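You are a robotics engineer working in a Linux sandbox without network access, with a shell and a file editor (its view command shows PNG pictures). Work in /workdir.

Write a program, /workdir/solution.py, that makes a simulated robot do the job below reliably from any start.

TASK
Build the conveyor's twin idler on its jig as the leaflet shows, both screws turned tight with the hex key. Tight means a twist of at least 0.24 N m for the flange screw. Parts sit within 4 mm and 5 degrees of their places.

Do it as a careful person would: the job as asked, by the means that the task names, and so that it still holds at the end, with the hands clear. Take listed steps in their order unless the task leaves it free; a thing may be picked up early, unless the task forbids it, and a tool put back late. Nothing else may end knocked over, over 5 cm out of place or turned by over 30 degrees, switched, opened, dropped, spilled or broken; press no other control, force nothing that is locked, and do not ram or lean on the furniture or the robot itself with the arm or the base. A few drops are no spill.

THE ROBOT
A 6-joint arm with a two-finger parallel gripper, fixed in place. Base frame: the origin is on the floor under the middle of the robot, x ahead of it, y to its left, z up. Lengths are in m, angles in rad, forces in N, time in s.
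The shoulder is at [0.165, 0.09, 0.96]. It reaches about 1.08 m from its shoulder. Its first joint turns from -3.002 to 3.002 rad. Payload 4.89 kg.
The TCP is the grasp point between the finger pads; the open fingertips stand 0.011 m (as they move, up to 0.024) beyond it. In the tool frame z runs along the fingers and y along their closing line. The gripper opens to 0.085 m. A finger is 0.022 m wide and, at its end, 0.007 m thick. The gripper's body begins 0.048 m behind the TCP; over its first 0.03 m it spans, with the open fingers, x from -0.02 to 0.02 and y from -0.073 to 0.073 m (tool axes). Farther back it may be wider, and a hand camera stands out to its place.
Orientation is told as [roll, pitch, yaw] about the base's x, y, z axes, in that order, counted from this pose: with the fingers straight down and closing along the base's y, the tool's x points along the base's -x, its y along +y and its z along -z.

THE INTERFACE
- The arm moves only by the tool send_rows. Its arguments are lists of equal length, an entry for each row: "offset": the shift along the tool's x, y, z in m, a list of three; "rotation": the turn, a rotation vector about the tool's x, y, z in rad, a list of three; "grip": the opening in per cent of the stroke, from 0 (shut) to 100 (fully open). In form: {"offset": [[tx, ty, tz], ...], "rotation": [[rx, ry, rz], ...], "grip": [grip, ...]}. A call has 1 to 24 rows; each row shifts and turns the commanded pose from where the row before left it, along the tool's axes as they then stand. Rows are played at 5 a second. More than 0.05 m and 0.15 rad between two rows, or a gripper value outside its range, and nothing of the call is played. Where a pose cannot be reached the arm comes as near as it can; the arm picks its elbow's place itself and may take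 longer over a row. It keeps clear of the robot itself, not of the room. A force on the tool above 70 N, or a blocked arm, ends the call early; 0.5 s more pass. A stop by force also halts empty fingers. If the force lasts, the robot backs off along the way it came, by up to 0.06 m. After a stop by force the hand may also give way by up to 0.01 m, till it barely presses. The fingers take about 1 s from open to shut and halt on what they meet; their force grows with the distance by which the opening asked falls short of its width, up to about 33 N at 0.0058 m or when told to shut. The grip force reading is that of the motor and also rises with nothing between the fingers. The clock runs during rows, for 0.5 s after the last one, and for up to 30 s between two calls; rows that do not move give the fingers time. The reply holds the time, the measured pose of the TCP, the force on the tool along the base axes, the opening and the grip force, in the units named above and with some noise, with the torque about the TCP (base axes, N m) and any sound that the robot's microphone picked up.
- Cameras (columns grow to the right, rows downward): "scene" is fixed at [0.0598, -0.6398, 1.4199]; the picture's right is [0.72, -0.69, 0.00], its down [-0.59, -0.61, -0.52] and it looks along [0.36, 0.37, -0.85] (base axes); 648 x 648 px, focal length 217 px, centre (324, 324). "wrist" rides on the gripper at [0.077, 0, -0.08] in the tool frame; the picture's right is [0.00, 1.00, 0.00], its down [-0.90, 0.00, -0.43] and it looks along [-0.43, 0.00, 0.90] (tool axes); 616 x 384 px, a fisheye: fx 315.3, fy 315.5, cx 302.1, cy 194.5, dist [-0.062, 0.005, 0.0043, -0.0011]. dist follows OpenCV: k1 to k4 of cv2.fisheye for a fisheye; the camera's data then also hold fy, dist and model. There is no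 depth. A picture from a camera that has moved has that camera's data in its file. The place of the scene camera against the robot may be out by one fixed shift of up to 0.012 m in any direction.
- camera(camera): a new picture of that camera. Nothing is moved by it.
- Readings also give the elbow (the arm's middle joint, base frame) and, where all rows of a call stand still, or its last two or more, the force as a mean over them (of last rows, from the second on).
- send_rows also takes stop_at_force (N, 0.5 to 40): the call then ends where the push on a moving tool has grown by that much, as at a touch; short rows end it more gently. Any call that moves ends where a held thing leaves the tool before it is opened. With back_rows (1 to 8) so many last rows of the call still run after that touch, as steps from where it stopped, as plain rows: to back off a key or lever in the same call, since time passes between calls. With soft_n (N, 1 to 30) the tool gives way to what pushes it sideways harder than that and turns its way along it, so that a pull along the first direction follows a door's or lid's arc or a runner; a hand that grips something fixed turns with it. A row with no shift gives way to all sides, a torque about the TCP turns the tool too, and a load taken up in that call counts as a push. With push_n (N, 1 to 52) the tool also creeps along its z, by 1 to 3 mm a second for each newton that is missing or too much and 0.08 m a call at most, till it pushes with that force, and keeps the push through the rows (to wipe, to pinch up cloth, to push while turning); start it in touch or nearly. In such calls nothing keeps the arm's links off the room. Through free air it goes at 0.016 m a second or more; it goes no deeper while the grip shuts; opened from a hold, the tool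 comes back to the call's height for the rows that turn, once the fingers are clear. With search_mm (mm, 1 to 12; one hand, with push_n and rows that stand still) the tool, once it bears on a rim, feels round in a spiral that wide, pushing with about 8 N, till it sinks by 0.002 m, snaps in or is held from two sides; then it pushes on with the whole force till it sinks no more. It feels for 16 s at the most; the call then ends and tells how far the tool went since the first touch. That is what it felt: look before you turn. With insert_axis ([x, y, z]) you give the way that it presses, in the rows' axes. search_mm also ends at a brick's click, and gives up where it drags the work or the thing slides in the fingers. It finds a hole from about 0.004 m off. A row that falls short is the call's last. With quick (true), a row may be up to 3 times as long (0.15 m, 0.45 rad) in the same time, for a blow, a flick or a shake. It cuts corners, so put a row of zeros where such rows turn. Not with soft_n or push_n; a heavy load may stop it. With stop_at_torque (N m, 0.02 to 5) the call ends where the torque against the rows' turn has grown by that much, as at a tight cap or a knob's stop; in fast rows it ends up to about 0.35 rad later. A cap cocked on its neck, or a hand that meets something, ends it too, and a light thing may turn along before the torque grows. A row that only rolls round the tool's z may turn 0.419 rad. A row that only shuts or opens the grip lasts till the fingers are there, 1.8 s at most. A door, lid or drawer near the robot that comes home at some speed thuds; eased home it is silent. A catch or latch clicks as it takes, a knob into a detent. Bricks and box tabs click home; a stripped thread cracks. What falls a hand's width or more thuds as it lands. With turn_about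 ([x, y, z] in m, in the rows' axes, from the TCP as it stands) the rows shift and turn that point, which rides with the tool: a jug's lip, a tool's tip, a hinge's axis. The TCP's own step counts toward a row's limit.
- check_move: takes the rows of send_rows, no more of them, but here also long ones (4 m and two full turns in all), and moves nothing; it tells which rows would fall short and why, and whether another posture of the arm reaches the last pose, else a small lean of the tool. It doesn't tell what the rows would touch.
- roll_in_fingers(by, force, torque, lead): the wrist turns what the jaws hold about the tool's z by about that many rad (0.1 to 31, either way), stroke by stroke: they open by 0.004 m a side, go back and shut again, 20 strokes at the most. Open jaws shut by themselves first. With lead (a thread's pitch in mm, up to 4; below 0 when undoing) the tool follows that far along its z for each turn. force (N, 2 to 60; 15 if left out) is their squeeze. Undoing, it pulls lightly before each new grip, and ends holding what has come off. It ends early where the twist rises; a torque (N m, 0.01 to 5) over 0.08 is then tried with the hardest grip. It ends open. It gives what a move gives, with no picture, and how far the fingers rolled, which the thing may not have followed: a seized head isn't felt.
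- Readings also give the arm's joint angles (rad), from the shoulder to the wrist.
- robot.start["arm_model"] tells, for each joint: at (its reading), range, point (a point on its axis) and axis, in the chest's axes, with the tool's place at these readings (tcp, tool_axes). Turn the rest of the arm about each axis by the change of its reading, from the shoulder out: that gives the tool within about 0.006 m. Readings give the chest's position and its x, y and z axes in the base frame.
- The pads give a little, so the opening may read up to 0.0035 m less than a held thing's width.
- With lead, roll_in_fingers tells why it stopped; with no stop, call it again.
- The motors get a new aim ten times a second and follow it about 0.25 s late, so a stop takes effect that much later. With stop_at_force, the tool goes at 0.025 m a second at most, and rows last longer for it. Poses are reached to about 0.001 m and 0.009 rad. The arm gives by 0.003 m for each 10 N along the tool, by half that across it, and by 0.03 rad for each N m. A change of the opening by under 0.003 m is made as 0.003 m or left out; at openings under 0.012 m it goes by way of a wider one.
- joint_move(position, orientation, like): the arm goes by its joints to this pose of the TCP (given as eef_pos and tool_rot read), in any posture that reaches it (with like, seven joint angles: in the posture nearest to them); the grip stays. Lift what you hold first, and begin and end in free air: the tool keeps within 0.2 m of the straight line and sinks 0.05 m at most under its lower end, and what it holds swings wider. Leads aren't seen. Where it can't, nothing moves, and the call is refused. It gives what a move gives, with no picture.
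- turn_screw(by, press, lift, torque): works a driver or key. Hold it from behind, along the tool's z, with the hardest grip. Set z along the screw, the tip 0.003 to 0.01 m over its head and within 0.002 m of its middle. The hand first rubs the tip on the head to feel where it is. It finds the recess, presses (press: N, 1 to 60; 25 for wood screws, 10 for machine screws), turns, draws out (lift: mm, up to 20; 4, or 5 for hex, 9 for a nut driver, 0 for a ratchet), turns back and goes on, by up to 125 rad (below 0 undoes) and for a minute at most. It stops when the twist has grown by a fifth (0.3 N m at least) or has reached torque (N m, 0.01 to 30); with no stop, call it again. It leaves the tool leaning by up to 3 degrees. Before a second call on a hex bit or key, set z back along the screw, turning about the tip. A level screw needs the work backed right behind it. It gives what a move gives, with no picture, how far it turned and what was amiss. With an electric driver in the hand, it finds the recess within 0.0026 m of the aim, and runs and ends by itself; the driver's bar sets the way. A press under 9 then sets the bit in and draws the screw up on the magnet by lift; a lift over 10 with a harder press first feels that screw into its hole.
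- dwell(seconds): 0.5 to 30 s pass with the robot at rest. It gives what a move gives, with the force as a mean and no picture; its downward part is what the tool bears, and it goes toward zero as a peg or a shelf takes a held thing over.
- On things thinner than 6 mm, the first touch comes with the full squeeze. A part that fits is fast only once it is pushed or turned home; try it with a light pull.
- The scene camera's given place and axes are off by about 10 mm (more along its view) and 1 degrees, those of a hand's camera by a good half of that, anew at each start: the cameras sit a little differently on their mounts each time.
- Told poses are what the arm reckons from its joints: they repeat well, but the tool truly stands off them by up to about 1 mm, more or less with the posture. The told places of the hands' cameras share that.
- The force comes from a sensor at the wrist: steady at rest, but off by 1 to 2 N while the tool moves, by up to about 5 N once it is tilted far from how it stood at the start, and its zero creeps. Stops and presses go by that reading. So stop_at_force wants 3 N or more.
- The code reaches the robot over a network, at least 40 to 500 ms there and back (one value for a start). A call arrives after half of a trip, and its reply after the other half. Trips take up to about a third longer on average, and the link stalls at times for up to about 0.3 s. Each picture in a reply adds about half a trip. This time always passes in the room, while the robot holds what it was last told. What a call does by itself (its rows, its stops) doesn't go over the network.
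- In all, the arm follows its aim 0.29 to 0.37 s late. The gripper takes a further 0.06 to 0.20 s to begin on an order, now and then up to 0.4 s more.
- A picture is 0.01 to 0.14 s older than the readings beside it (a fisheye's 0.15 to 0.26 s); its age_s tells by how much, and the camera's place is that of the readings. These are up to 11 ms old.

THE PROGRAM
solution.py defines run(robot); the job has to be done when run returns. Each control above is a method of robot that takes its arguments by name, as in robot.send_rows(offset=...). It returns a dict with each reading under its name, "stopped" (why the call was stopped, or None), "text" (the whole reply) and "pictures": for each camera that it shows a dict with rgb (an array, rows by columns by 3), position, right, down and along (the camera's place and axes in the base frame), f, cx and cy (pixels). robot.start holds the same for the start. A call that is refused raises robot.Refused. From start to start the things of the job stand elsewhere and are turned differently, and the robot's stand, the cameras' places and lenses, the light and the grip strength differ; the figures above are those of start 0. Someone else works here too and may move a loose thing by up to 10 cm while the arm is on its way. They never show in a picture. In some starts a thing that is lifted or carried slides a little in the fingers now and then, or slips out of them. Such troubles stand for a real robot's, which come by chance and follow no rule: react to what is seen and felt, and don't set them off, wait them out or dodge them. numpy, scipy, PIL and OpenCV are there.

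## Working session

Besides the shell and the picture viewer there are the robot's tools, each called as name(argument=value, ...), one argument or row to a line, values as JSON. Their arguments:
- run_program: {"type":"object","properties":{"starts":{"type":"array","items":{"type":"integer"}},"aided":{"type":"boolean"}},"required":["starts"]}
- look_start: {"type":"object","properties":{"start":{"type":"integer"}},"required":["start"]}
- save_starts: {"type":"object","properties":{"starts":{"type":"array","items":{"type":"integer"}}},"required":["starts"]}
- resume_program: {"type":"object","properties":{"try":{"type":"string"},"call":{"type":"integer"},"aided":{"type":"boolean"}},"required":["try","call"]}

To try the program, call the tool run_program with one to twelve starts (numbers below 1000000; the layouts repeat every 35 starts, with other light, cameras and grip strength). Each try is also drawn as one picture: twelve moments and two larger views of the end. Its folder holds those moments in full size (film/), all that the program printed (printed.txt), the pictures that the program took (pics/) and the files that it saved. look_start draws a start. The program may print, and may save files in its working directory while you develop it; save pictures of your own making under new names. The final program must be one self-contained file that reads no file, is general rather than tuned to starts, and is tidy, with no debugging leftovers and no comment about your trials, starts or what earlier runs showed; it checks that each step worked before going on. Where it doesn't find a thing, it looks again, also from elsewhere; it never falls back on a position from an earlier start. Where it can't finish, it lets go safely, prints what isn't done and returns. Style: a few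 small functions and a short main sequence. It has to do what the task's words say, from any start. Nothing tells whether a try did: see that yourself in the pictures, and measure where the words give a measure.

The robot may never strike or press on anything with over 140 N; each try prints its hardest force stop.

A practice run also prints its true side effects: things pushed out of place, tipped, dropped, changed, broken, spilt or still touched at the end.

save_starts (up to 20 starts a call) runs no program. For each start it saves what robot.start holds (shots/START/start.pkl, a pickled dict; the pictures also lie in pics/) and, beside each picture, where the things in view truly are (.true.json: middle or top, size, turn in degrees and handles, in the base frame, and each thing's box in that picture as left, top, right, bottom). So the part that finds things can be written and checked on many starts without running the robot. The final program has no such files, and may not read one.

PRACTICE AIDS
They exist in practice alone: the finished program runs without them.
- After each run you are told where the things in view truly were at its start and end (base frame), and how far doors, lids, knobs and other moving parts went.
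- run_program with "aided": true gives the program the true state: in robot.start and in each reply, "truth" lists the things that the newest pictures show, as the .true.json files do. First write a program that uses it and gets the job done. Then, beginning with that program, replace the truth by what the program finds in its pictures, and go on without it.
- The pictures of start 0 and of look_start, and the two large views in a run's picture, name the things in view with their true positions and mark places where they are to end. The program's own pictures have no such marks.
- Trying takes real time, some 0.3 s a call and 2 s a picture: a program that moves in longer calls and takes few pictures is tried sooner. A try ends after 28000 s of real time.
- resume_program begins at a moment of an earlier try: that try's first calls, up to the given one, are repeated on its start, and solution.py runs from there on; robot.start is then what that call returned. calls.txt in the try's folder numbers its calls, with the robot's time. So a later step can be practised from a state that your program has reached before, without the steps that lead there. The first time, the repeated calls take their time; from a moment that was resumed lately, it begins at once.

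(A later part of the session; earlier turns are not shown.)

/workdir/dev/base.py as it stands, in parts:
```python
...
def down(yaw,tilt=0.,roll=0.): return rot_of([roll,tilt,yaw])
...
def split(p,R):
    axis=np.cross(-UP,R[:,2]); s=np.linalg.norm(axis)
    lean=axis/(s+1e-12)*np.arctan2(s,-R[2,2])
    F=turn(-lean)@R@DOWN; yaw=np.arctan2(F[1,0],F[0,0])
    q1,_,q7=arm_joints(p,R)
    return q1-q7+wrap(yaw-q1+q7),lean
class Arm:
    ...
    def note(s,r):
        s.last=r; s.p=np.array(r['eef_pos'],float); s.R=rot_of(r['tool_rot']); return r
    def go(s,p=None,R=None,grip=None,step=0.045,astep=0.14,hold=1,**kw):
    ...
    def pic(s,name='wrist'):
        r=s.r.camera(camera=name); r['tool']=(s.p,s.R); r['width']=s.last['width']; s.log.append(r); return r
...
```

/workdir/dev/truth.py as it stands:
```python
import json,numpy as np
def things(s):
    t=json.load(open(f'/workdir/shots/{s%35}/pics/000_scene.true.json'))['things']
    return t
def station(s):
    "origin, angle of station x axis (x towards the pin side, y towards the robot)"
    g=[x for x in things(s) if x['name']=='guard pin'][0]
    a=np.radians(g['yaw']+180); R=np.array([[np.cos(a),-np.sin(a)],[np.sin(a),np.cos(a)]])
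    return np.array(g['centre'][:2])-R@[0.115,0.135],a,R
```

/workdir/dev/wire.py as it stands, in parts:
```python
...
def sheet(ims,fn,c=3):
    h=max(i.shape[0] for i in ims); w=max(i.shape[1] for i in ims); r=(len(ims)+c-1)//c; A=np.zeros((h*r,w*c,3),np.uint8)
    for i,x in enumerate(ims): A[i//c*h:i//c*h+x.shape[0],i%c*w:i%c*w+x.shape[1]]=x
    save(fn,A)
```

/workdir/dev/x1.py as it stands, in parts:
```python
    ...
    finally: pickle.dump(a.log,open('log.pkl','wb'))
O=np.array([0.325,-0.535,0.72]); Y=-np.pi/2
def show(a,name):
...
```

```bash
cd /workdir && cat > /tmp/c.py <<'E'
import sys; sys.path.insert(0,'/workdir/dev')
from wire import *
from scipy.spatial.transform import Rotation as Rot
L=pickle.load(open('/workdir/runs/006_start18/log.pkl','rb'))
for r in L[:22]:
    p=r['pictures']['wrist']; t,R=r['tool']
    A=np.stack([p['right'],p['down'],p['along']],1)
    print(np.round(1000*R.T@(p['position']-t),1),np.round(R.T@p['along'],4),np.round(R.T@p['right'],4),p['age_s'])
L=pickle.load(open('/workdir/runs/007_start18/log.pkl','rb'))
sheet([r['pictures']['wrist']['rgb'] for r in L],'/tmp/m.png',2)
E
python3 /tmp/c.py
```

```text
[ 78.1   0.  -79.9] [-0.4289  0.      0.9033] [-4.e-04  1.e+00 -2.e-04] 0.166
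[ 77.9   0.1 -80.5] [-4.281e-01 -2.000e-04  9.037e-01] [-6.e-04  1.e+00 -0.e+00] 0.193
[ 77.6   0.6 -80.1] [-0.4297  0.0018  0.903 ] [-5.0e-04  1.0e+00 -2.2e-03] 0.187
[ 77.3   0.6 -80.1] [-0.4292  0.0019  0.9032] [-5.0e-04  1.0e+00 -2.4e-03] 0.191
[ 76.5   0.6 -80.2] [-0.4326  0.0017  0.9016] [ 5.0000e-04  1.0001e+00 -1.6000e-03] 0.186
[ 76.3   0.6 -80.5] [-0.4323  0.002   0.9017] [-0.0014  1.     -0.0029] 0.193
[ 77.2  -0.7 -80.2] [-0.4293 -0.0014  0.9032] [-2.2e-03  1.0e+00  5.0e-04] 0.172
[ 77.1  -0.8 -80.4] [-0.4304 -0.002   0.9027] [1.0e-04 1.0e+00 2.2e-03] 0.166
[ 76.5  -0.8 -80.5] [-0.432  -0.002   0.9019] [-4.e-04  1.e+00  2.e-03] 0.183
[ 76.6  -0.5 -80.2] [-0.4323 -0.0021  0.9017] [-6.e-04  1.e+00  2.e-03] 0.167
[ 78.1  -0.4 -79.6] [-0.429  -0.0014  0.9033] [-1.6e-03  1.0e+00  8.0e-04] 0.166
[ 77.7  -0.3 -80.4] [-4.289e-01 -4.000e-04  9.034e-01] [1.e-04 1.e+00 5.e-04] 0.183
[ 77.8   0.1 -79.8] [-4.282e-01 -7.000e-04  9.037e-01] [-9.e-04  1.e+00  3.e-04] 0.177
[ 77.9  -0.1 -80. ] [-4.284e-01 -6.000e-04  9.036e-01] [-2.e-04  1.e+00  7.e-04] 0.161
[ 77.6  -0.1 -80.2] [-4.286e-01 -3.000e-04  9.035e-01] [0.e+00 1.e+00 3.e-04] 0.176
[ 77.6   0.1 -79.6] [-0.4275 -0.001   0.904 ] [-5.e-04  1.e+00  9.e-04] 0.164
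[ 77.7  -0.1 -80.5] [-0.4275  0.      0.9041] [ 1.e-04  1.e+00 -0.e+00] 0.178
[ 77.9  -0.4 -80.2] [-4.292e-01  1.000e-04  9.032e-01] [-1.e-04  1.e+00 -2.e-04] 0.161
[ 77.6  -0.1 -80.9] [-0.4282 -0.0014  0.9037] [-4.0e-04  1.0e+00  1.2e-03] 0.186
[ 77.3  -0.3 -80.5] [-4.284e-01  6.000e-04  9.035e-01] [ 8.e-04  1.e+00 -3.e-04] 0.188
[ 77.8  -0.1 -79.8] [-4.281e-01 -8.000e-04  9.037e-01] [4.0e-04 1.0e+00 1.1e-03] 0.169
[ 78.2   0.1 -80.5] [-4.274e-01 -4.000e-04  9.041e-01] [-5.e-04  1.e+00  2.e-04] 0.187
```

View /tmp/m.png

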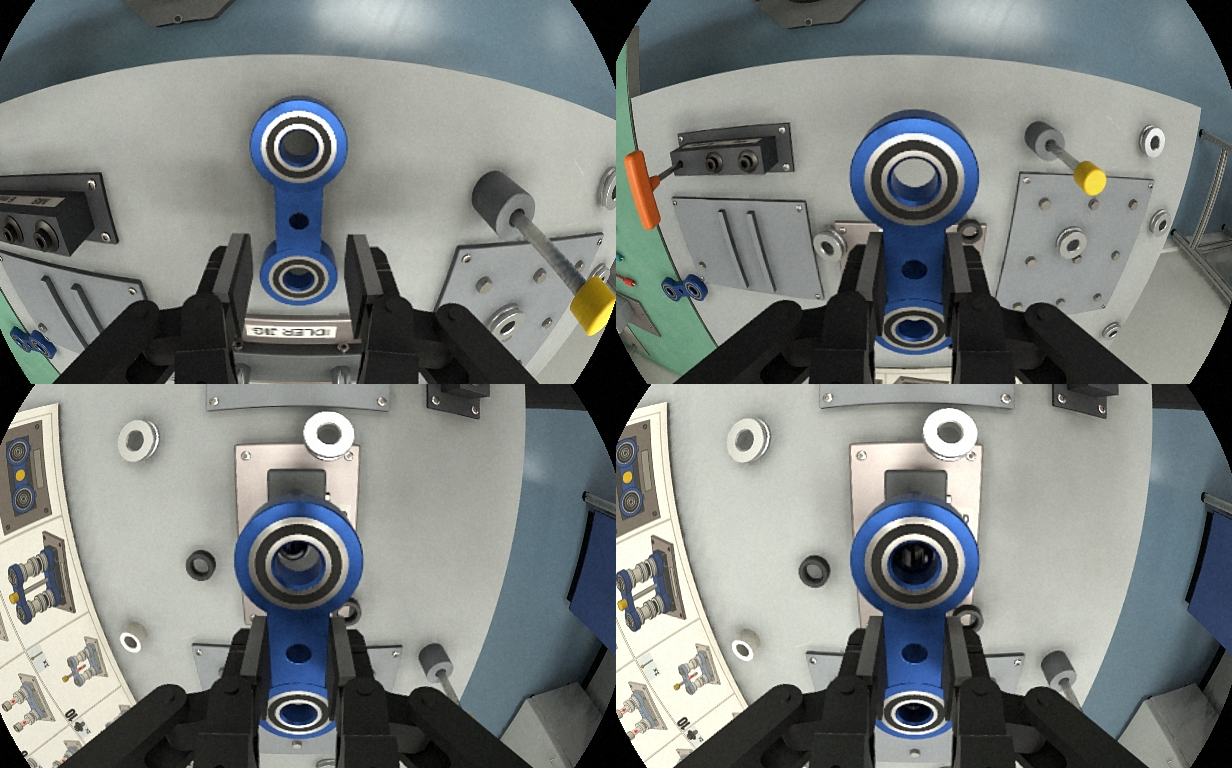

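```bash
cd /workdir
sed -i 's/O=np.array(\[0.325,-0.535,0.72\])/O=np.array([0.325,-0.537,0.72])/' dev/x1.py && cp dev/x1.py solution.py
```

```text
(no output)
```

run_program(
  starts=[18],
  aided=true,
)

```text
start 18: the program ran to its end; ended at 85 s after 63 calls; force stops 0; side effects: none; picture: runs/008_start18/film.png
truly, at the start (base frame, m): bearing block middle [0.329, -0.414, 0.727], turned -89.0 degrees; belt pulley middle [0.582, -0.393, 0.726], turned -121.0 degrees; belt pulley middle [0.65, -0.7, 0.726], turned -106.0 degrees; short spacer middle [0.344, -0.615, 0.724], turned -57.0 degrees; short spacer middle [0.382, -0.497, 0.73], turned 87.0 degrees; belt pulley middle [0.238, -0.66, 0.726], turned -121.0 degrees; belt pulley middle [0.497, -0.512, 0.732], turned -133.0 degrees; long spacer middle [0.532, -0.674, 0.73], turned 95.0 degrees; long spacer middle [0.417, -0.698, 0.73], turned 23.0 degrees; belt pulley middle [0.642, -0.495, 0.726], turned -34.0 degrees; belt pulley middle [0.245, -0.517, 0.731], turned 94.0 degrees; bearing block middle [-0.028, -0.629, 0.727], turned 15.0 degrees; guard pin middle [0.44, -0.403, 0.774], turned -180.0 degrees; flange screw middle [0.185, -0.418, 0.754], turned -180.0 degrees; flange screw middle [0.145, -0.418, 0.754], turned -180.0 degrees; t-handle hex key middle [0.095, -0.418, 0.776], turned -90.0 degrees
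truly, at the end (base frame, m): bearing block middle [0.325, -0.538, 0.745], turned 0.0 degrees; belt pulley middle [0.361, -0.538, 0.758], turned -171.0 degrees; belt pulley middle [0.65, -0.7, 0.726], turned -106.0 degrees; short spacer middle [0.344, -0.615, 0.724], turned -57.0 degrees; short spacer middle [0.382, -0.497, 0.73], turned 87.0 degrees; belt pulley middle [0.238, -0.66, 0.726], turned -121.0 degrees; belt pulley middle [0.497, -0.512, 0.732], turned -133.0 degrees; long spacer middle [0.532, -0.674, 0.73], turned 95.0 degrees; long spacer middle [0.417, -0.698, 0.73], turned 23.0 degrees; belt pulley middle [0.642, -0.495, 0.726], turned -34.0 degrees; belt pulley middle [0.245, -0.517, 0.731], turned 94.0 degrees; bearing block middle [-0.028, -0.629, 0.727], turned 15.0 degrees; guard pin middle [0.44, -0.403, 0.774], turned -180.0 degrees; flange screw middle [0.185, -0.418, 0.754], turned -180.0 degrees; flange screw middle [0.145, -0.418, 0.754], turned -180.0 degrees; t-handle hex key middle [0.095, -0.418, 0.776], turned -90.0 degrees
force on the tool changed by as much a
PROBE [ 0.    -0.004  0.   ] [ 35.8  -1.3 119.5] [-0.16, 0.18, -0.32] [0.04, -0.03, 0.0]
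go [ 0.3608 -0.5378  0.8397] err [ 0.  -0.5 -0.2] [0. 0. 0.] [-0.2, 0.4, -0.4] 0.0344 
go [ 0.3615 -0.537   0.76  ] err [-0.4 -0.4 27. ] [-0.004  0.001  0.   ] [0.7, 0.9, 1.1] 0.0344 stopped in row 16: the force on the tool changed by as much 
clock: 82.3
eef_pos: [0.3611, -0.5374, 0.787]
tool_rot: [-0.003, -0.004, -2.353]
wrist_force: [0.7, 0.9, 1.1]
torque: [-0.09, 0.12, 0.01]
width: 0.0344
gripper_force: 25.9
joint angles: [-1.278, 0.583, 0.0, 1.806, 2.386, 1.576, 1.075]
elbow: [0.1341, -0.2221, 1.3149]
joints allow a turn about the tool's z of: [1.92, -4.014]
chest position: [-0.0, -0.0001, 0.96]
chest axes: [[1.0, 0.0, 0.0], [0.0, 1.0, 0.0], [0.0, 0.0, 1.0]]
stopped in row 16: the force on the tool changed by as much as was asked; the commanded pose now lies on the row's line, as far along as the tool got
   truth {'name': 'bearing block', 'centre': [0.325, -0.538, 0.745], 'size': [0.115, 0.041, 0.014], 'yaw': 0.0, 'tilt': 0, 'foot_top_z': [0.738, 0.752]}
   truth {'name': 'belt pulley', 'centre': [0.361, -0.538, 0.768], 'size': [0.035, 0.035, 0.013], 'yaw': -166.0, 'tilt': 0, 'foot_top_z': [0.762, 0.775]}
   truth {'name': 'short spacer', 'centre': [0.382, -0.497, 0.73], 'size': [0.025, 0.023, 0.009], 'yaw': 87.0, 'tilt': 0, 'foot_top_z': [0.726, 0.735]}
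go [ 0.3611 -0.5374  0.787 ] err [ 1.3  0.5 -0.2] [0. 0. 0.] [-0.1, 0.1, 0.6] 0.0445 
clock: 83.6
eef_pos: [0.3624, -0.5369, 0.7868]
tool_rot: [-0.003, -0.004, -2.353]
wrist_force: [-0.1, 0.1, 0.6]
mean force: [-0.19, 0.25, 0.59]
torque: [-0.02, -0.02, 0.0]
width: 0.0445
gripper_force: 0.1
joint angles: [-1.276, 0.583, 0.0, 1.805, 2.386, 1.576, 1.077]
elbow: [0.1348, -0.222, 1.3148]
joints allow a turn about the tool's z of: [1.92, -4.014]
chest position: [-0.0, -0.0001, 0.96]
chest axes: [[1.0, 0.0, 0.0], [0.0, 1.0, 0.0], [0.0, 0.0, 1.0]]
go [ 0.3615 -0.537   0.9   ] err [-0.5 -0.3 -0.2] [0. 0. 0.] [0.0, 0.6, -0.2] 0.0445 
   truth {'name': 'bearing block', 'centre': [0.325, -0.538, 0.745], 'size': [0.115, 0.041, 0.014], 'yaw': 0.0, 'tilt': 0, 'foot_top_z': [0.738, 0.752]}
   truth {'name': 'belt pulley', 'centre': [0.361, -0.538, 0.758], 'size': [0.035, 0.035, 0.013], 'yaw': -171.0, 'tilt': 0, 'foot_top_z': [0.752, 0.765]}
   truth {'name': 'short spacer', 'centre': [0.382, -0.497, 0.73], 'size': [0.025, 0.023, 0.009], 'yaw': 87.0, 'tilt': 0, 'foot_top_z': [0.726, 0.735]}
```

```bash
cd /workdir && grep -E "^go|PROBE|stopped|stops" runs/008_start18/printed.txt | cut -c1-150 | sed -n 7,60p; cat > /tmp/c.py <<'E'
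import sys; sys.path.insert(0,'/workdir/dev')
from wire import *
L=pickle.load(open(sys.argv[1]+'/log.pkl','rb'))
W=[r['pictures']['wrist']['rgb'] for r in L if 'wrist' in r['pictures']]
a=int(sys.argv[2]) if len(sys.argv)>2 else 0
sheet(W[a:a+12],'/tmp/m.png',3)
E
python3 /tmp/c.py runs/008_start18 3
```

```text
go [ 0.329 -0.414  0.9  ] err [-0.1  0.2  0.5] [0. 0. 0.] [0.1, -0.3, -1.8] 0.022 
go [ 0.325 -0.537  0.9  ] err [ 0.1 -0.3 -0.3] [ 0.003  0.002 -0.005] [-0.2, -0.1, -1.5] 0.022 
go [ 0.325 -0.537  0.867] err [ 0.3 -0.2 -0.3] [-0.    -0.    -0.002] [0.1, -0.2, -1.4] 0.022 
go [ 0.325 -0.537  0.84 ] err [ 0.4 -0.5  0.4] [0. 0. 0.] [0.1, 0.6, -0.8] 0.022 
go [ 0.3294 -0.5375  0.8404] err [-3.1  0.2 -0.6] [-0.001  0.001  0.004] [-0.6, 0.2, -1.0] 0.022 stopped in row 9: the force on the tool changed by as
PROBE [0.004 0.    0.   ] [  1.3  -0.3 120.3] [-0.48, -0.01, -1.01] [0.01, 0.0, -0.01]
go [ 0.3254 -0.5375  0.8404] err [ 0.1  0.2 -0.5] [-0.     0.     0.002] [0.7, -0.3, -1.3] 0.022 
go [ 0.3215 -0.5373  0.8399] err [ 3.9 -0.1  0.1] [ 0.    -0.    -0.002] [0.9, 0.2, -1.1] 0.022 stopped in row 7: the force on the tool changed by as 
PROBE [-0.004  0.     0.   ] [  0.4  -0.4 120. ] [0.41, 0.25, -1.08] [-0.04, -0.04, 0.01]
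go [ 0.3255 -0.5373  0.8399] err [-0.1 -0.1  0.1] [0. 0. 0.] [0.4, 0.2, -1.4] 0.022 
go [ 0.3254 -0.5334  0.84  ] err [ 0.2 -3.6 -0.3] [-0.002 -0.002  0.005] [0.1, -0.2, -1.3] 0.022 stopped in row 5: the force on the tool changed by as
PROBE [0.    0.004 0.   ] [  0.6   0.  119.7] [0.0, -0.08, -1.28] [-0.04, 0.0, 0.0]
go [ 0.3254 -0.5374  0.84  ] err [0.2 0.4 0.4] [0. 0. 0.] [0.0, 0.5, -1.6] 0.022 
go [ 0.3256 -0.541   0.8404] err [ 0.   3.2 -0.6] [0. 0. 0.] [0.2, 1.1, -1.5] 0.022 stopped in row 8: the force on the tool changed by as much a
PROBE [ 0.    -0.004  0.   ] [  0.6  -0.8 120.4] [0.12, 0.17, -1.78] [0.07, 0.01, 0.01]
go [ 0.3256 -0.537   0.8404] err [ 0.  -0.8  0. ] [0. 0. 0.] [-0.1, 0.1, -1.5] 0.022 
go [ 0.325 -0.537  0.76 ] err [ 0.4 -0.3  2.3] [ 0.    -0.001  0.   ] [-0.1, 1.6, 5.0] 0.022 
go [ 0.3254 -0.5373  0.7623] err [0. 0. 0.] [0. 0. 0.] [-0.2, 0.1, 0.5] 0.0356 
go [ 0.325 -0.537  0.9  ] err [-0.3  0.5 -1.8] [0. 0. 0.] [0.0, 0.3, 0.0] 0.0356 
go [ 0.3247 -0.5365  0.9   ] err [-0.1 -0.1  0.1] [0. 0. 0.] [-0.4, 0.1, -0.1] 0.0356 
go [ 0.582 -0.393  0.9  ] err [ 0.8 -0.2 -0.1] [ 0.     0.001 -0.003] [-0.1, 0.3, 0.0] 0.0488 
go [ 0.582 -0.393  0.78 ] err [ 0.  -0.4 -1. ] [0. 0. 0.] [0.0, -0.4, 0.2] 0.0488 
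go [ 0.582  -0.393   0.7445] err [-0.6  0.2  0.5] [0. 0. 0.] [0.2, 0.2, 0.1] 0.0488 
go [ 0.5814 -0.3928  0.745 ] err [0.1 0.1 0.2] [-0.    -0.001 -0.   ] [0.1, 0.2, 0.5] 0.0344 
go [ 0.582 -0.393  0.9  ] err [ 0.1 -0.2  0.1] [0.    0.001 0.   ] [0.1, 0.1, -0.4] 0.0344 
go [ 0.3615 -0.537   0.9   ] err [ 0.2 -0.6  0.4] [0.004 0.004 0.004] [0.1, 0.7, -0.2] 0.0344 
go [ 0.3615 -0.537   0.867 ] err [ 0.8  0.4 -0.1] [0. 0. 0.] [0.6, 0.1, -0.4] 0.0344 
go [ 0.3615 -0.537   0.84  ] err [-0.7 -0.9  0. ] [0. 0. 0.] [-0.5, -0.1, -0.6] 0.0344 
go [ 0.3648 -0.5379  0.84  ] err [-3.9 -0.3  0.3] [-0.    -0.     0.001] [-1.0, 0.0, -0.3] 0.0344 stopped in row 6: the force on the tool changed by a
PROBE [0.004 0.    0.   ] [ 35.9  -1.2 120.2] [-0.63, -0.02, -0.08] [0.02, 0.01, 0.01]
go [ 0.3608 -0.5379  0.84  ] err [ 0.1 -0.3  0.2] [0. 0. 0.] [-0.4, 0.0, -0.2] 0.0344 
go [ 0.3569 -0.5382  0.8402] err [ 3.1  0.5 -0.1] [0. 0. 0.] [0.5, -0.1, 0.0] 0.0344 stopped in row 7: the force on the tool changed by as much a
PROBE [-0.004  0.     0.   ] [ 35.   -0.6 120. ] [0.1, -0.23, -0.16] [-0.07, -0.01, 0.0]
go [ 0.3609 -0.5382  0.8402] err [ 0.1  0.1 -0.4] [0. 0. 0.] [-1.8, 0.2, -0.2] 0.0344 
go [ 0.361  -0.5341  0.8398] err [-0.1 -3.7  0. ] [-0.     0.     0.002] [-0.8, -0.1, -0.7] 0.0344 stopped in row 7: the force on the tool changed by 
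PROBE [0.    0.004 0.   ] [ 35.9  -0.8 119.8] [-0.36, -0.29, -0.45] [-0.04, -0.01, 0.0]
go [ 0.361  -0.5381  0.8398] err [-0.2  0.3 -0.1] [0. 0. 0.] [-0.3, 0.0, -0.5] 0.0344 
go [ 0.3608 -0.5418  0.8397] err [ 0.   3.5 -0.2] [0. 0. 0.] [0.1, 0.6, -0.3] 0.0344 stopped in row 6: the force on the tool changed by as much a
PROBE [ 0.    -0.004  0.   ] [ 35.8  -1.3 119.5] [-0.16, 0.18, -0.32] [0.04, -0.03, 0.0]
go [ 0.3608 -0.5378  0.8397] err [ 0.  -0.5 -0.2] [0. 0. 0.] [-0.2, 0.4, -0.4] 0.0344 
go [ 0.3615 -0.537   0.76  ] err [-0.4 -0.4 27. ] [-0.004  0.001  0.   ] [0.7, 0.9, 1.1] 0.0344 stopped in row 16: the force on the tool changed by as
stopped in row 16: the force on the tool changed by as much as was asked; the commanded pose now lies on the row's line, as far along as the tool got
go [ 0.3611 -0.5374  0.787 ] err [ 1.3  0.5 -0.2] [0. 0. 0.] [-0.1, 0.1, 0.6] 0.0445 
go [ 0.3615 -0.537   0.9   ] err [-0.5 -0.3 -0.2] [0. 0. 0.] [0.0, 0.6, -0.2] 0.0445 
```

View /tmp/m.png

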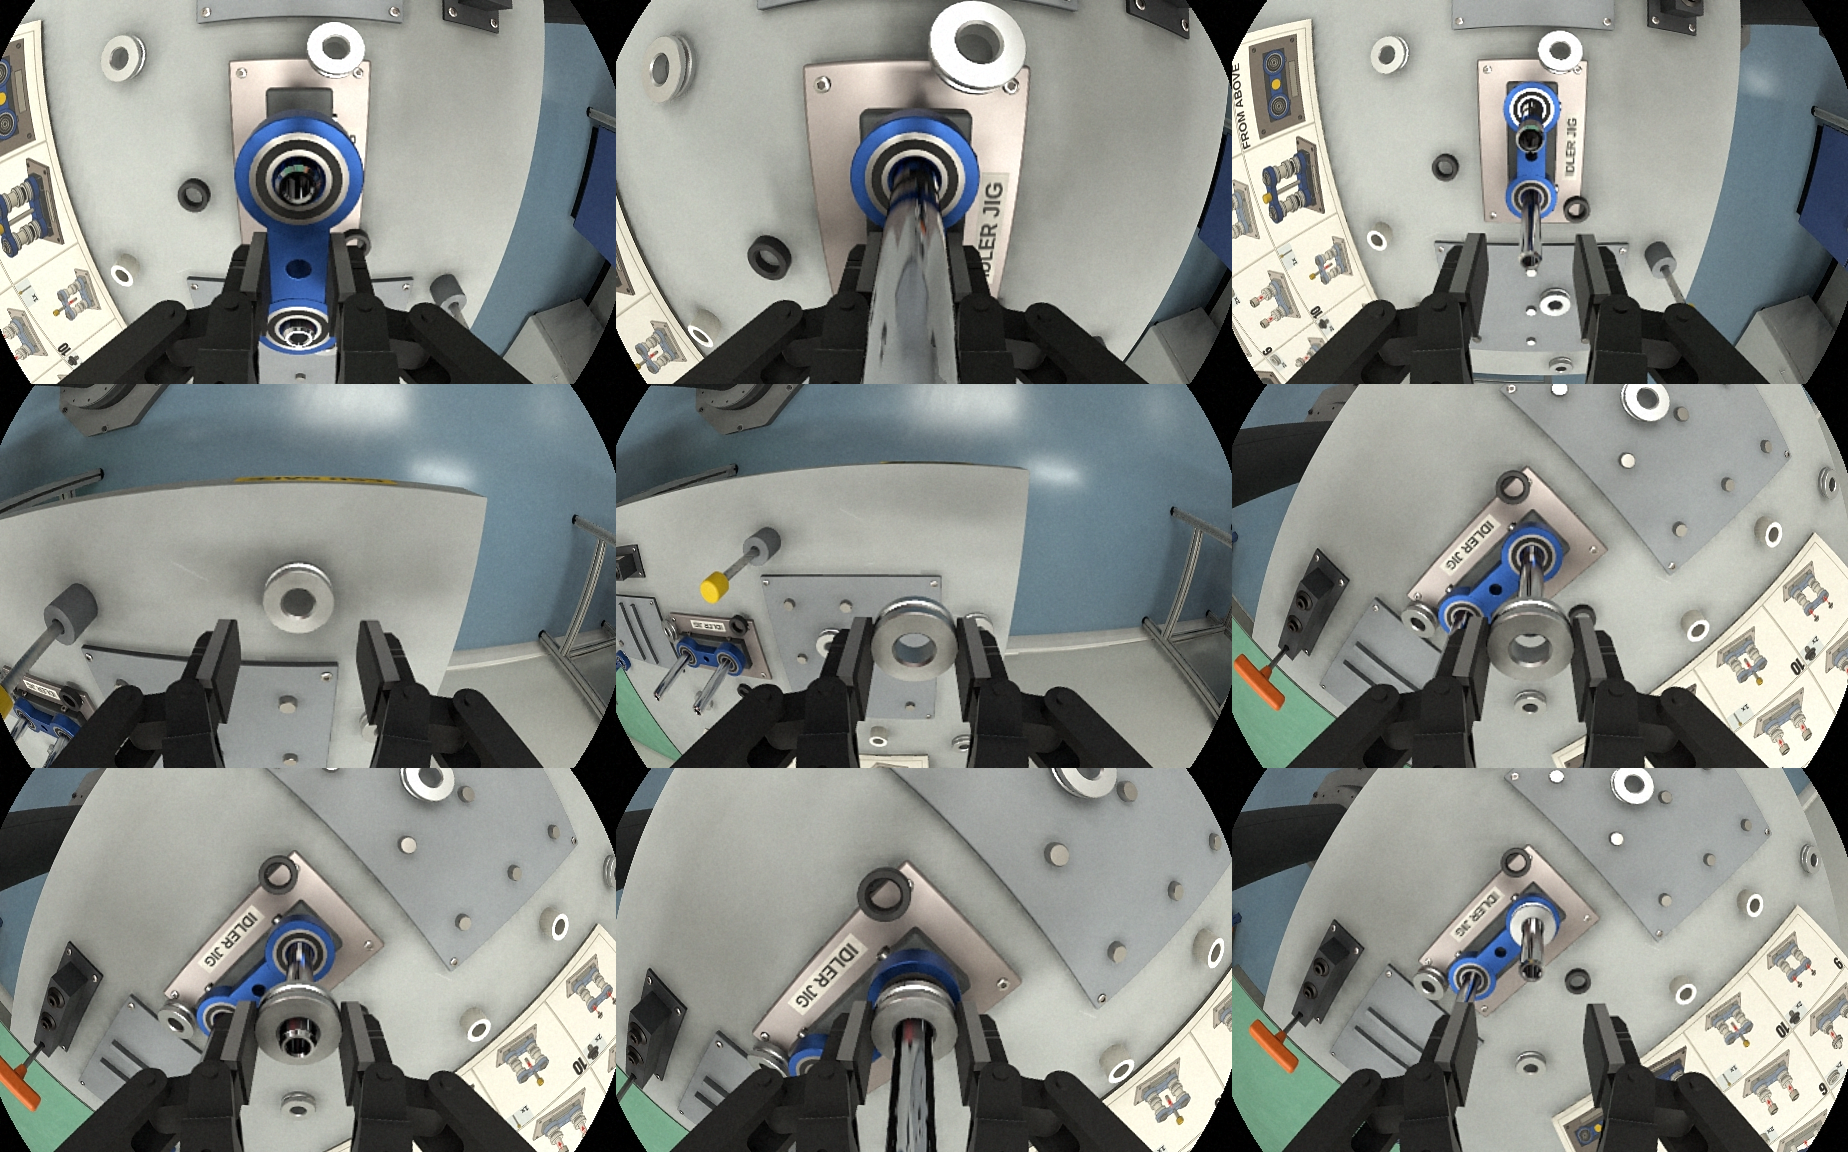

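```bash
cd /workdir
cat dev/base.py > dev/x2.py; cat >> dev/x2.py <<'E'
def run(robot):
    a=Arm(robot)
    try: work(a,robot)
    finally: pickle.dump(a.log,open('log.pkl','wb'))
O=np.array([0.325,-0.5375,0.72]); Y=-np.pi/2
def show(a,name):
    r=a.pic()
    for t in r.get('truth',[]):
        if np.linalg.norm(np.array(t['centre'][:2])-a.p[:2])<0.03: print('   truth',name,t)
def brief(r):
    print('   |',' | '.join(l for l in r['text'].split('\n') if not l.startswith(('chest','elbow','joint'))), [k for k in r if k not in ('text',)])
def work(a,robot):
    a.go([0.3,-0.5,1.0],down(Y))
    c=O+[-0.14,0.12,0]
    a.go(c+[0,0,0.18],grip=33); a.go(c+[0,0,0.09]); show(a,'pre')
    a.go(c+[0,0,0.04],step=0.002,stop_at_force=4,hold=0); print('holder top',a.p[2]-0.0235)
    a.go(c+[0,0,0.061]); a.go(grip=0,hold=0); brief(a.last)
    a.go(c+[0,0,0.18]); show(a,'held')
    S=O+[-0.036,0,0]
    a.go(S+[0,0,0.18]); a.go(S+[0,0,0.157]); show(a,'over')
    a.go(S+[0,0,0.13],step=0.001,stop_at_force=5,hold=0); brief(a.last); show(a,'in')
    r=a.note(robot.roll_in_fingers(by=6.3,force=15,torque=0.05,lead=1.25)); brief(r); show(a,'rolled')
    a.grip=33
    a.go(S+[0,0,0.20],down(Y)); show(a,'left')
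    K=O+[-0.23,0.12,0]
    a.go(K+[0,0,0.2],grip=40); a.go(K+[0,0,0.16]); show(a,'key')
    a.go(K+[0,0,0.108]); a.go(grip=0,hold=0); brief(a.last)
    a.go(K+[0,0,0.26]); show(a,'key held')
    a.go(S+[0,0,0.26]); a.go(S+[0,0,0.108-0.004+0.115+0.02+0.004]); show(a,'key over')
    r=a.note(robot.turn_screw(by=60,press=10,lift=5,torque=0.5)); brief(r); show(a,'turned')
E
cp dev/x2.py solution.py
```

```text
(no output)
```

run_program(
  starts=[18],
  aided=true,
)

```text
start 18: the program ran to its end; ended at 123 s after 30 calls; force stops 0; side effects: ir key is still touched; picture: runs/009_start18/film.png
truly, at the start (base frame, m): bearing block middle [0.329, -0.414, 0.727], turned -89.0 degrees; belt pulley middle [0.582, -0.393, 0.726], turned -121.0 degrees; belt pulley middle [0.65, -0.7, 0.726], turned -106.0 degrees; short spacer middle [0.344, -0.615, 0.724], turned -57.0 degrees; short spacer middle [0.382, -0.497, 0.73], turned 87.0 degrees; belt pulley middle [0.238, -0.66, 0.726], turned -121.0 degrees; belt pulley middle [0.497, -0.512, 0.732], turned -133.0 degrees; long spacer middle [0.532, -0.674, 0.73], turned 95.0 degrees; long spacer middle [0.417, -0.698, 0.73], turned 23.0 degrees; belt pulley middle [0.642, -0.495, 0.726], turned -34.0 degrees; belt pulley middle [0.245, -0.517, 0.731], turned 94.0 degrees; bearing block middle [-0.028, -0.629, 0.727], turned 15.0 degrees; guard pin middle [0.44, -0.403, 0.774], turned -180.0 degrees; flange screw middle [0.185, -0.418, 0.754], turned -180.0 degrees; flange screw middle [0.145, -0.418, 0.754], turned -180.0 degrees; t-handle hex key middle [0.095, -0.418, 0.776], turned -90.0 degrees
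truly, at the end (base frame, m): bearing block middle [0.329, -0.414, 0.727], turned -89.0 degrees; belt pulley middle [0.582, -0.393, 0.726], turned -121.0 degrees; belt pulley middle [0.65, -0.7, 0.726], turned -106.0 degrees; short spacer middle [0.344, -0.615, 0.724], turned -57.0 degrees; short spacer middle [0.382, -0.497, 0.73], turned 87.0 degrees; belt pulley middle [0.238, -0.66, 0.726], turned -121.0 degrees; belt pulley middle [0.497, -0.512, 0.732], turned -133.0 degrees; long spacer middle [0.532, -0.674, 0.73], turned 95.0 degrees; long spacer middle [0.417, -0.698, 0.73], turned 23.0 degrees; belt pulley middle [0.642, -0.495, 0.726], turned -34.0 degrees; belt pulley middle [0.245, -0.517, 0.731], turned 94.0 degrees; bearing block middle [-0.028, -0.629, 0.727], turned 15.0 degrees; guard pin middle [0.44, -0.403, 0.774], turned -180.0 degrees; flange screw middle [0.289, -0.538, 0.838], turned 0.0 degrees; flange screw middle [0.145, -0.418, 0.754], turned -180.0 degrees; t-handle hex key middle [0.289, -0.538, 0.901], turned 145.0 degrees
': [0.021, 0.021, 0.02], 'yaw': 179.0, 'tilt': 0, 'foot_top_z': [0.83, 0.85]}
go [ 0.095  -0.4175  0.92  ] err [ 1.   1.1 -0.3] [ 0.    -0.001  0.   ] [-0.4, -0.3, -0.3] 0.0337 
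go [ 0.095  -0.4175  0.88  ] err [-0.4 -0.1  0.2] [0. 0. 0.] [0.3, 0.0, -0.2] 0.0337 
   truth key {'name': 't-handle hex key', 'centre': [0.095, -0.418, 0.776], 'size': [0.07, 0.016, 0.105], 'yaw': -90.0, 'tilt': 0, 'foot_top_z': [0.724, 0.829]}
go [ 0.095  -0.4175  0.828 ] err [ 0.6  0.1 -0.5] [0. 0. 0.] [0.5, -0.1, -0.2] 0.0337 
go [ 0.0956 -0.4174  0.8275] err [0. 0. 0.] [0. 0. 0.] [0.2, -0.1, 0.0] 0.016 
   | clock: 56.9 | eef_pos: [0.0956, -0.4174, 0.8275] | tool_rot: [-0.004, 0.0, -1.567] | wrist_force: [0.2, -0.1, 0.0] | mean force: [0.35, 0.02, -0.02] | torque: [0.0, 0.03, 0.0] | width: 0.016 | gripper_force: 26.0 ['stopped', 'clock', 'eef_pos', 'tool_rot', 'wrist_force', 'mean force', 'torque', 'width', 'gripper_force', 'joint angles', 'elbow', "joints allow a turn about the tool's z of", 'chest position', 'chest axes', 'truth', 'pictures']
go [ 0.095  -0.4175  0.98  ] err [-0.3  0.3  0.5] [0. 0. 0.] [-0.1, 0.2, -0.7] 0.016 
   truth key held {'name': 't-handle hex key', 'centre': [0.094, -0.417, 0.929], 'size': [0.07, 0.016, 0.105], 'yaw': -90.0, 'tilt': 0, 'foot_top_z': [0.877, 0.982]}
go [ 0.289  -0.5375  0.98  ] err [-0.2 -1.5 -0.7] [0. 0. 0.] [-0.2, 0.2, -0.9] 0.016 
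go [ 0.289  -0.5375  0.963 ] err [-0.4 -0.1  0.7] [0. 0. 0.] [0.3, -0.1, -0.7] 0.016 
   truth key over {'name': 'flange screw', 'centre': [0.289, -0.538, 0.84], 'size': [0.021, 0.021, 0.02], 'yaw': 179.0, 'tilt': 0, 'foot_top_z': [0.83, 0.85]}
   truth key over {'name': 't-handle hex key', 'centre': [0.288, -0.538, 0.913], 'size': [0.07, 0.016, 0.105], 'yaw': -90.0, 'tilt': 0, 'foot_top_z': [0.86, 0.965]}
   | clock: 123.2 | eef_pos: [0.2895, -0.5375, 0.9555] | tool_rot: [0.005, -0.003, 2.531] | wrist_force: [0.2, 0.7, -1.0] | torque: [-0.09, 0.02, -0.01] | width: 0.016 | gripper_force: 25.7 | turned: 6.475 ['stopped', 'clock', 'eef_pos', 'tool_rot', 'wrist_force', 'torque', 'width', 'gripper_force', 'joint angles', 'elbow', 'chest position', 'chest axes', 'turned', 'truth', 'pictures']
   truth turned {'name': 'flange screw', 'centre': [0.289, -0.538, 0.838], 'size': [0.021, 0.021, 0.02], 'yaw': 0.0, 'tilt': 0, 'foot_top_z': [0.828, 0.848]}
   truth turned {'name': 't-handle hex key', 'centre': [0.289, -0.538, 0.901], 'size': [0.07, 0.016, 0.105], 'yaw': 145.0, 'tilt': 0, 'foot_top_z': [0.849, 0.954]}
```

```bash
cd /workdir && head -32 runs/009_start18/printed.txt | cut -c1-420 | sed "s/\['stopped.*//" ; cat runs/009_start18/calls.txt | tr '\n' ';'; python3 /tmp/c.py runs/009_start18 0
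```

```text
go [ 0.3 -0.5  1. ] err [-0.1  0.1  0.9] [0.002 0.    0.002] [0.0, -0.5, -0.3] 0.0851 
go [ 0.185  -0.4175  0.9   ] err [-0.2  0.  -0.7] [ 0.    -0.005  0.002] [0.2, 0.1, -0.1] 0.0284 
go [ 0.185  -0.4175  0.81  ] err [-0.2 -0.3 -0.5] [-0.     0.003  0.   ] [-0.1, -0.7, 0.0] 0.0284 
   truth pre {'name': 'flange screw', 'centre': [0.185, -0.418, 0.754], 'size': [0.021, 0.021, 0.02], 'yaw': -180.0, 'tilt': 0, 'foot_top_z': [0.744, 0.764]}
go [ 0.185  -0.4175  0.76  ] err [ 0.1 -0.1 19.5] [-0.002 -0.     0.   ] [-0.2, -0.2, 1.0] 0.0284 stopped in row 17: the force on the tool changed by as much 
holder top 0.756
go [ 0.185  -0.4175  0.781 ] err [ 0.2  0.  -0.5] [0. 0. 0.] [0.0, -0.2, -0.1] 0.0284 
go [ 0.1852 -0.4175  0.7805] err [-0.8  0.5  2. ] [0. 0. 0.] [0.5, 1.4, 4.9] 0.0112 
   | clock: 12.8 | eef_pos: [0.1844, -0.417, 0.7825] | tool_rot: [0.002, 0.0, -1.567] | wrist_force: [0.5, 1.4, 4.9] | mean force: [0.17, 0.89, 3.33] | torque: [0.01, 0.04, -0.02] | width: 0.0112 | gripper_force: 26.3 
go [ 0.185  -0.4175  0.9   ] err [ 0.  -1.1 -1.7] [0. 0. 0.] [-0.1, 0.2, -0.6] 0.0112 
   truth held {'name': 'flange screw', 'centre': [0.185, -0.419, 0.87], 'size': [0.021, 0.021, 0.02], 'yaw': -180.0, 'tilt': 0, 'foot_top_z': [0.86, 0.88]}
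go [ 0.289  -0.5375  0.9   ] err [ 0.5  0.3 -0.6] [0. 0. 0.] [-0.3, 0.0, -0.8] 0.0112 
go [ 0.289  -0.5375  0.877 ] err [-0.7 -0.4  1.1] [0. 0. 0.] [0.0, -0.4, 0.0] 0.0112 
   truth over {'name': 'flange screw', 'centre': [0.288, -0.539, 0.85], 'size': [0.021, 0.021, 0.02], 'yaw': -180.0, 'tilt': 0, 'foot_top_z': [0.84, 0.86]}
go [ 0.289  -0.5375  0.85  ] err [-0.  -0.1 19.6] [0. 0. 0.] [0.2, 0.3, -0.2] 0.0115 stopped in row 10: the force on the tool changed by as much 
   | clock: 19.8 | eef_pos: [0.289, -0.5376, 0.8696] | tool_rot: [0.002, 0.0, -1.567] | wrist_force: [0.2, 0.3, -0.2] | torque: [0.0, -0.04, 0.03] | width: 0.0115 | gripper_force: 26.2 | stopped in row 10: the force on the tool changed by as much as was asked; the commanded pose now lies on the row's line, as far along as the tool got 
   truth in {'name': 'flange screw', 'centre': [0.289, -0.538, 0.841], 'size': [0.021, 0.021, 0.02], 'yaw': 180.0, 'tilt': 0, 'foot_top_z': [0.831, 0.851]}
   | clock: 49.5 | eef_pos: [0.289, -0.5379, 0.8688] | tool_rot: [0.005, -0.002, -1.588] | wrist_force: [-0.2, 0.0, -0.1] | mean force: [-0.08, -0.05, -0.36] | torque: [0.01, -0.02, -0.01] | width: 0.0187 | gripper_force: 0.1 | fingers rolled: 6.301 | strokes: 4 
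   truth rolled {'name': 'flange screw', 'centre': [0.289, -0.538, 0.84], 'size': [0.021, 0.021, 0.02], 'yaw': 179.0, 'tilt': 0, 'foot_top_z': [0.83, 0.85]}
go [ 0.289  -0.5375  0.92  ] err [-0.1  0.2 -0.5] [-0.     0.005  0.004] [0.1, 0.1, 0.1] 0.0275 
   truth left {'name': 'flange screw', 'centre': [0.289, -0.538, 0.84], 'size': [0.021, 0.021, 0.02], 'yaw': 179.0, 'tilt': 0, 'foot_top_z': [0.83, 0.85]}
go [ 0.095  -0.4175  0.92  ] err [ 1.   1.1 -0.3] [ 0.    -0.001  0.   ] [-0.4, -0.3, -0.3] 0.0337 
go [ 0.095  -0.4175  0.88  ] err [-0.4 -0.1  0.2] [0. 0. 0.] [0.3, 0.0, -0.2] 0.0337 
   truth key {'name': 't-handle hex key', 'centre': [0.095, -0.418, 0.776], 'size': [0.07, 0.016, 0.105], 'yaw': -90.0, 'tilt': 0, 'foot_top_z': [0.724, 0.829]}
go [ 0.095  -0.4175  0.828 ] err [ 0.6  0.1 -0.5] [0. 0. 0.] [0.5, -0.1, -0.2] 0.0337 
go [ 0.0956 -0.4174  0.8275] err [0. 0. 0.] [0. 0. 0.] [0.2, -0.1, 0.0] 0.016 
   | clock: 56.9 | eef_pos: [0.0956, -0.4174, 0.8275] | tool_rot: [-0.004, 0.0, -1.567] | wrist_force: [0.2, -0.1, 0.0] | mean force: [0.35, 0.02, -0.02] | torque: [0.0, 0.03, 0.0] | width: 0.016 | gripper_force: 26.0 
go [ 0.095  -0.4175  0.98  ] err [-0.3  0.3  0.5] [0. 0. 0.] [-0.1, 0.2, -0.7] 0.016 
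   truth key held {'name': 't-handle hex key', 'centre': [0.094, -0.417, 0.929], 'size': [0.07, 0.016, 0.105], 'yaw': -90.0, 'tilt': 0, 'foot_top_z': [0.877, 0.982]}
go [ 0.289  -0.5375  0.98  ] err [-0.2 -1.5 -0.7] [0. 0. 0.] [-0.2, 0.2, -0.9] 0.016 
go [ 0.289  -0.5375  0.963 ] err [-0.4 -0.1  0.7] [0. 0. 0.] [0.3, -0.1, -0.7] 0.016 
   truth key over {'name': 'flange screw', 'centre': [0.289, -0.538, 0.84], 'size': [0.021, 0.021, 0.02], 'yaw': 179.0, 'tilt': 0, 'foot_top_z': [0.83, 0.85]}
1 3.2 s send_rows;2 4.9 s send_rows;3 6.2 s send_rows;4 6.2 s camera;5 10.3 s send_rows;6 11.4 s send_rows;7 12.8 s send_rows;8 14.3 s send_rows;9 14.3 s camera;10 16.0 s send_rows;11 17.1 s send_rows;12 17.2 s camera;13 19.8 s send_rows;14 19.8 s camera;15 49.5 s roll_in_fingers;16 49.5 s camera;17 50.8 s send_rows;18 50.9 s camera;19 53.0 s send_rows;20 54.0 s send_rows;21 54.1 s camera;22 55.4 s send_rows;23 56.9 s send_rows;24 58.5 s send_rows;25 58.6 s camera;26 60.7 s send_rows;27 61.8 s send_rows;28 61.8 s camera;29 123.2 s turn_screw;30 123.3 s camera;
```

View /tmp/m.png

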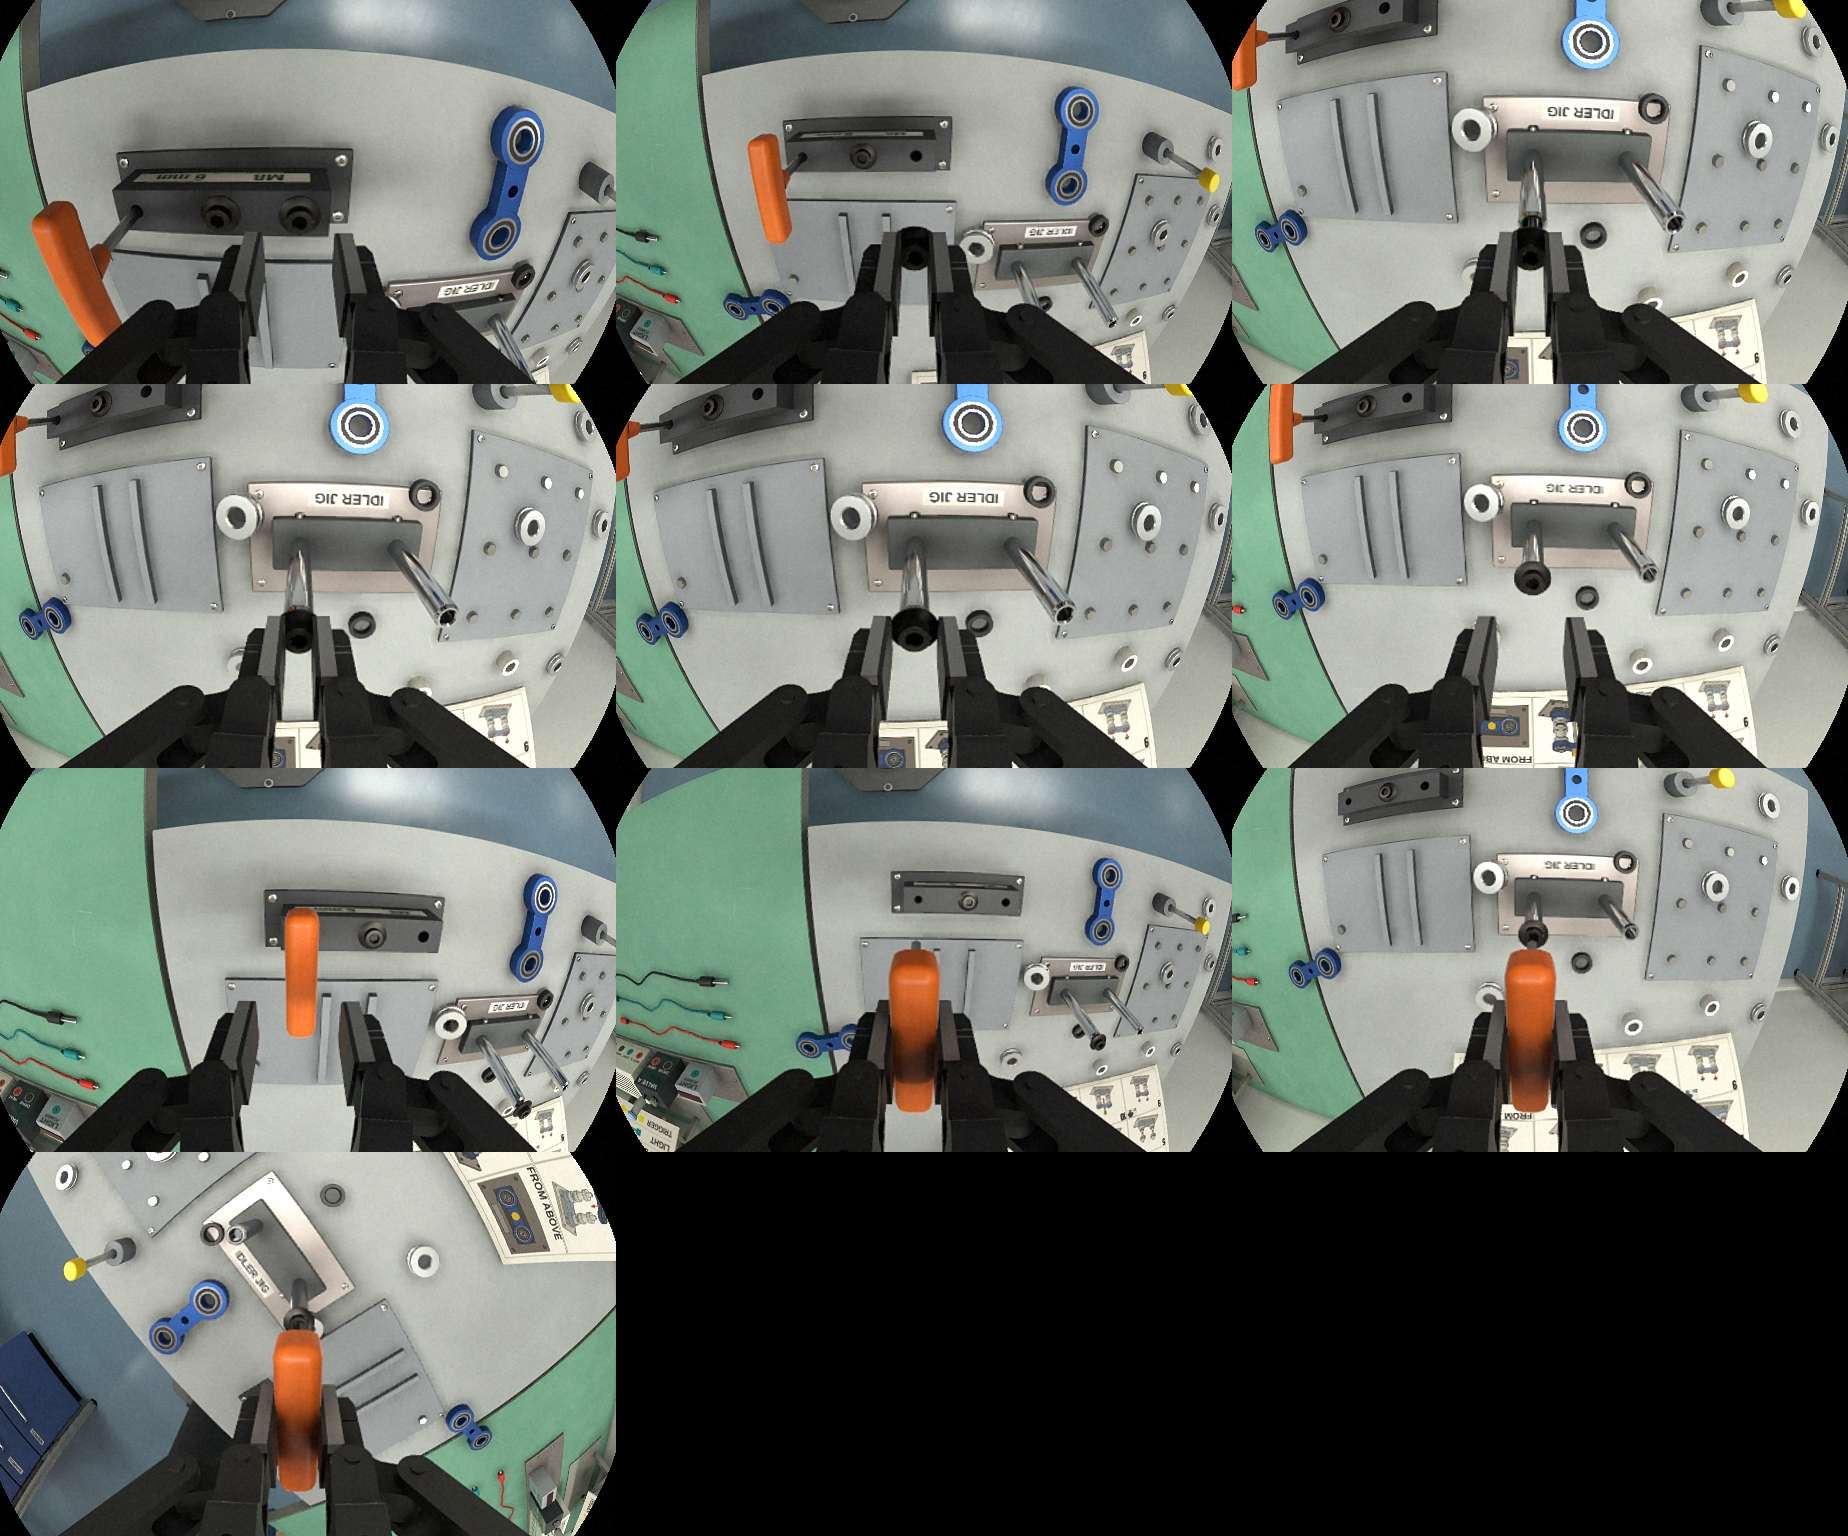

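```bash
cd /workdir
cat dev/base.py > dev/x3.py; cat >> dev/x3.py <<'E'
def run(robot):
    a=Arm(robot); a.grip=0
    try: work(a,robot)
    finally: pickle.dump(a.log,open('log.pkl','wb'))
O=np.array([0.325,-0.5375,0.72]); Y=-np.pi/2
def show(a,name):
    r=a.pic()
    for t in r.get('truth',[]):
        if np.linalg.norm(np.array(t['centre'][:2])-a.p[:2])<0.03: print('   truth',name,t)
def brief(r):
    print('   |',' | '.join(l for l in r['text'].split('\n') if not l.startswith(('chest','elbow','joint'))))
def work(a,robot):
    S=O+[-0.036,0,0]
    a.note(robot.dwell(seconds=0.5))
    for i in range(7):
        a.go(S+[0,0,0.243-0.002],down(Y))
        r=a.note(robot.turn_screw(by=60,press=10,lift=5,torque=0.4)); brief(r); show(a,'turned')
        if r['clock']<0 or r['turned']<1: break
E
cp dev/x3.py solution.py
```

```text
(no output)
```

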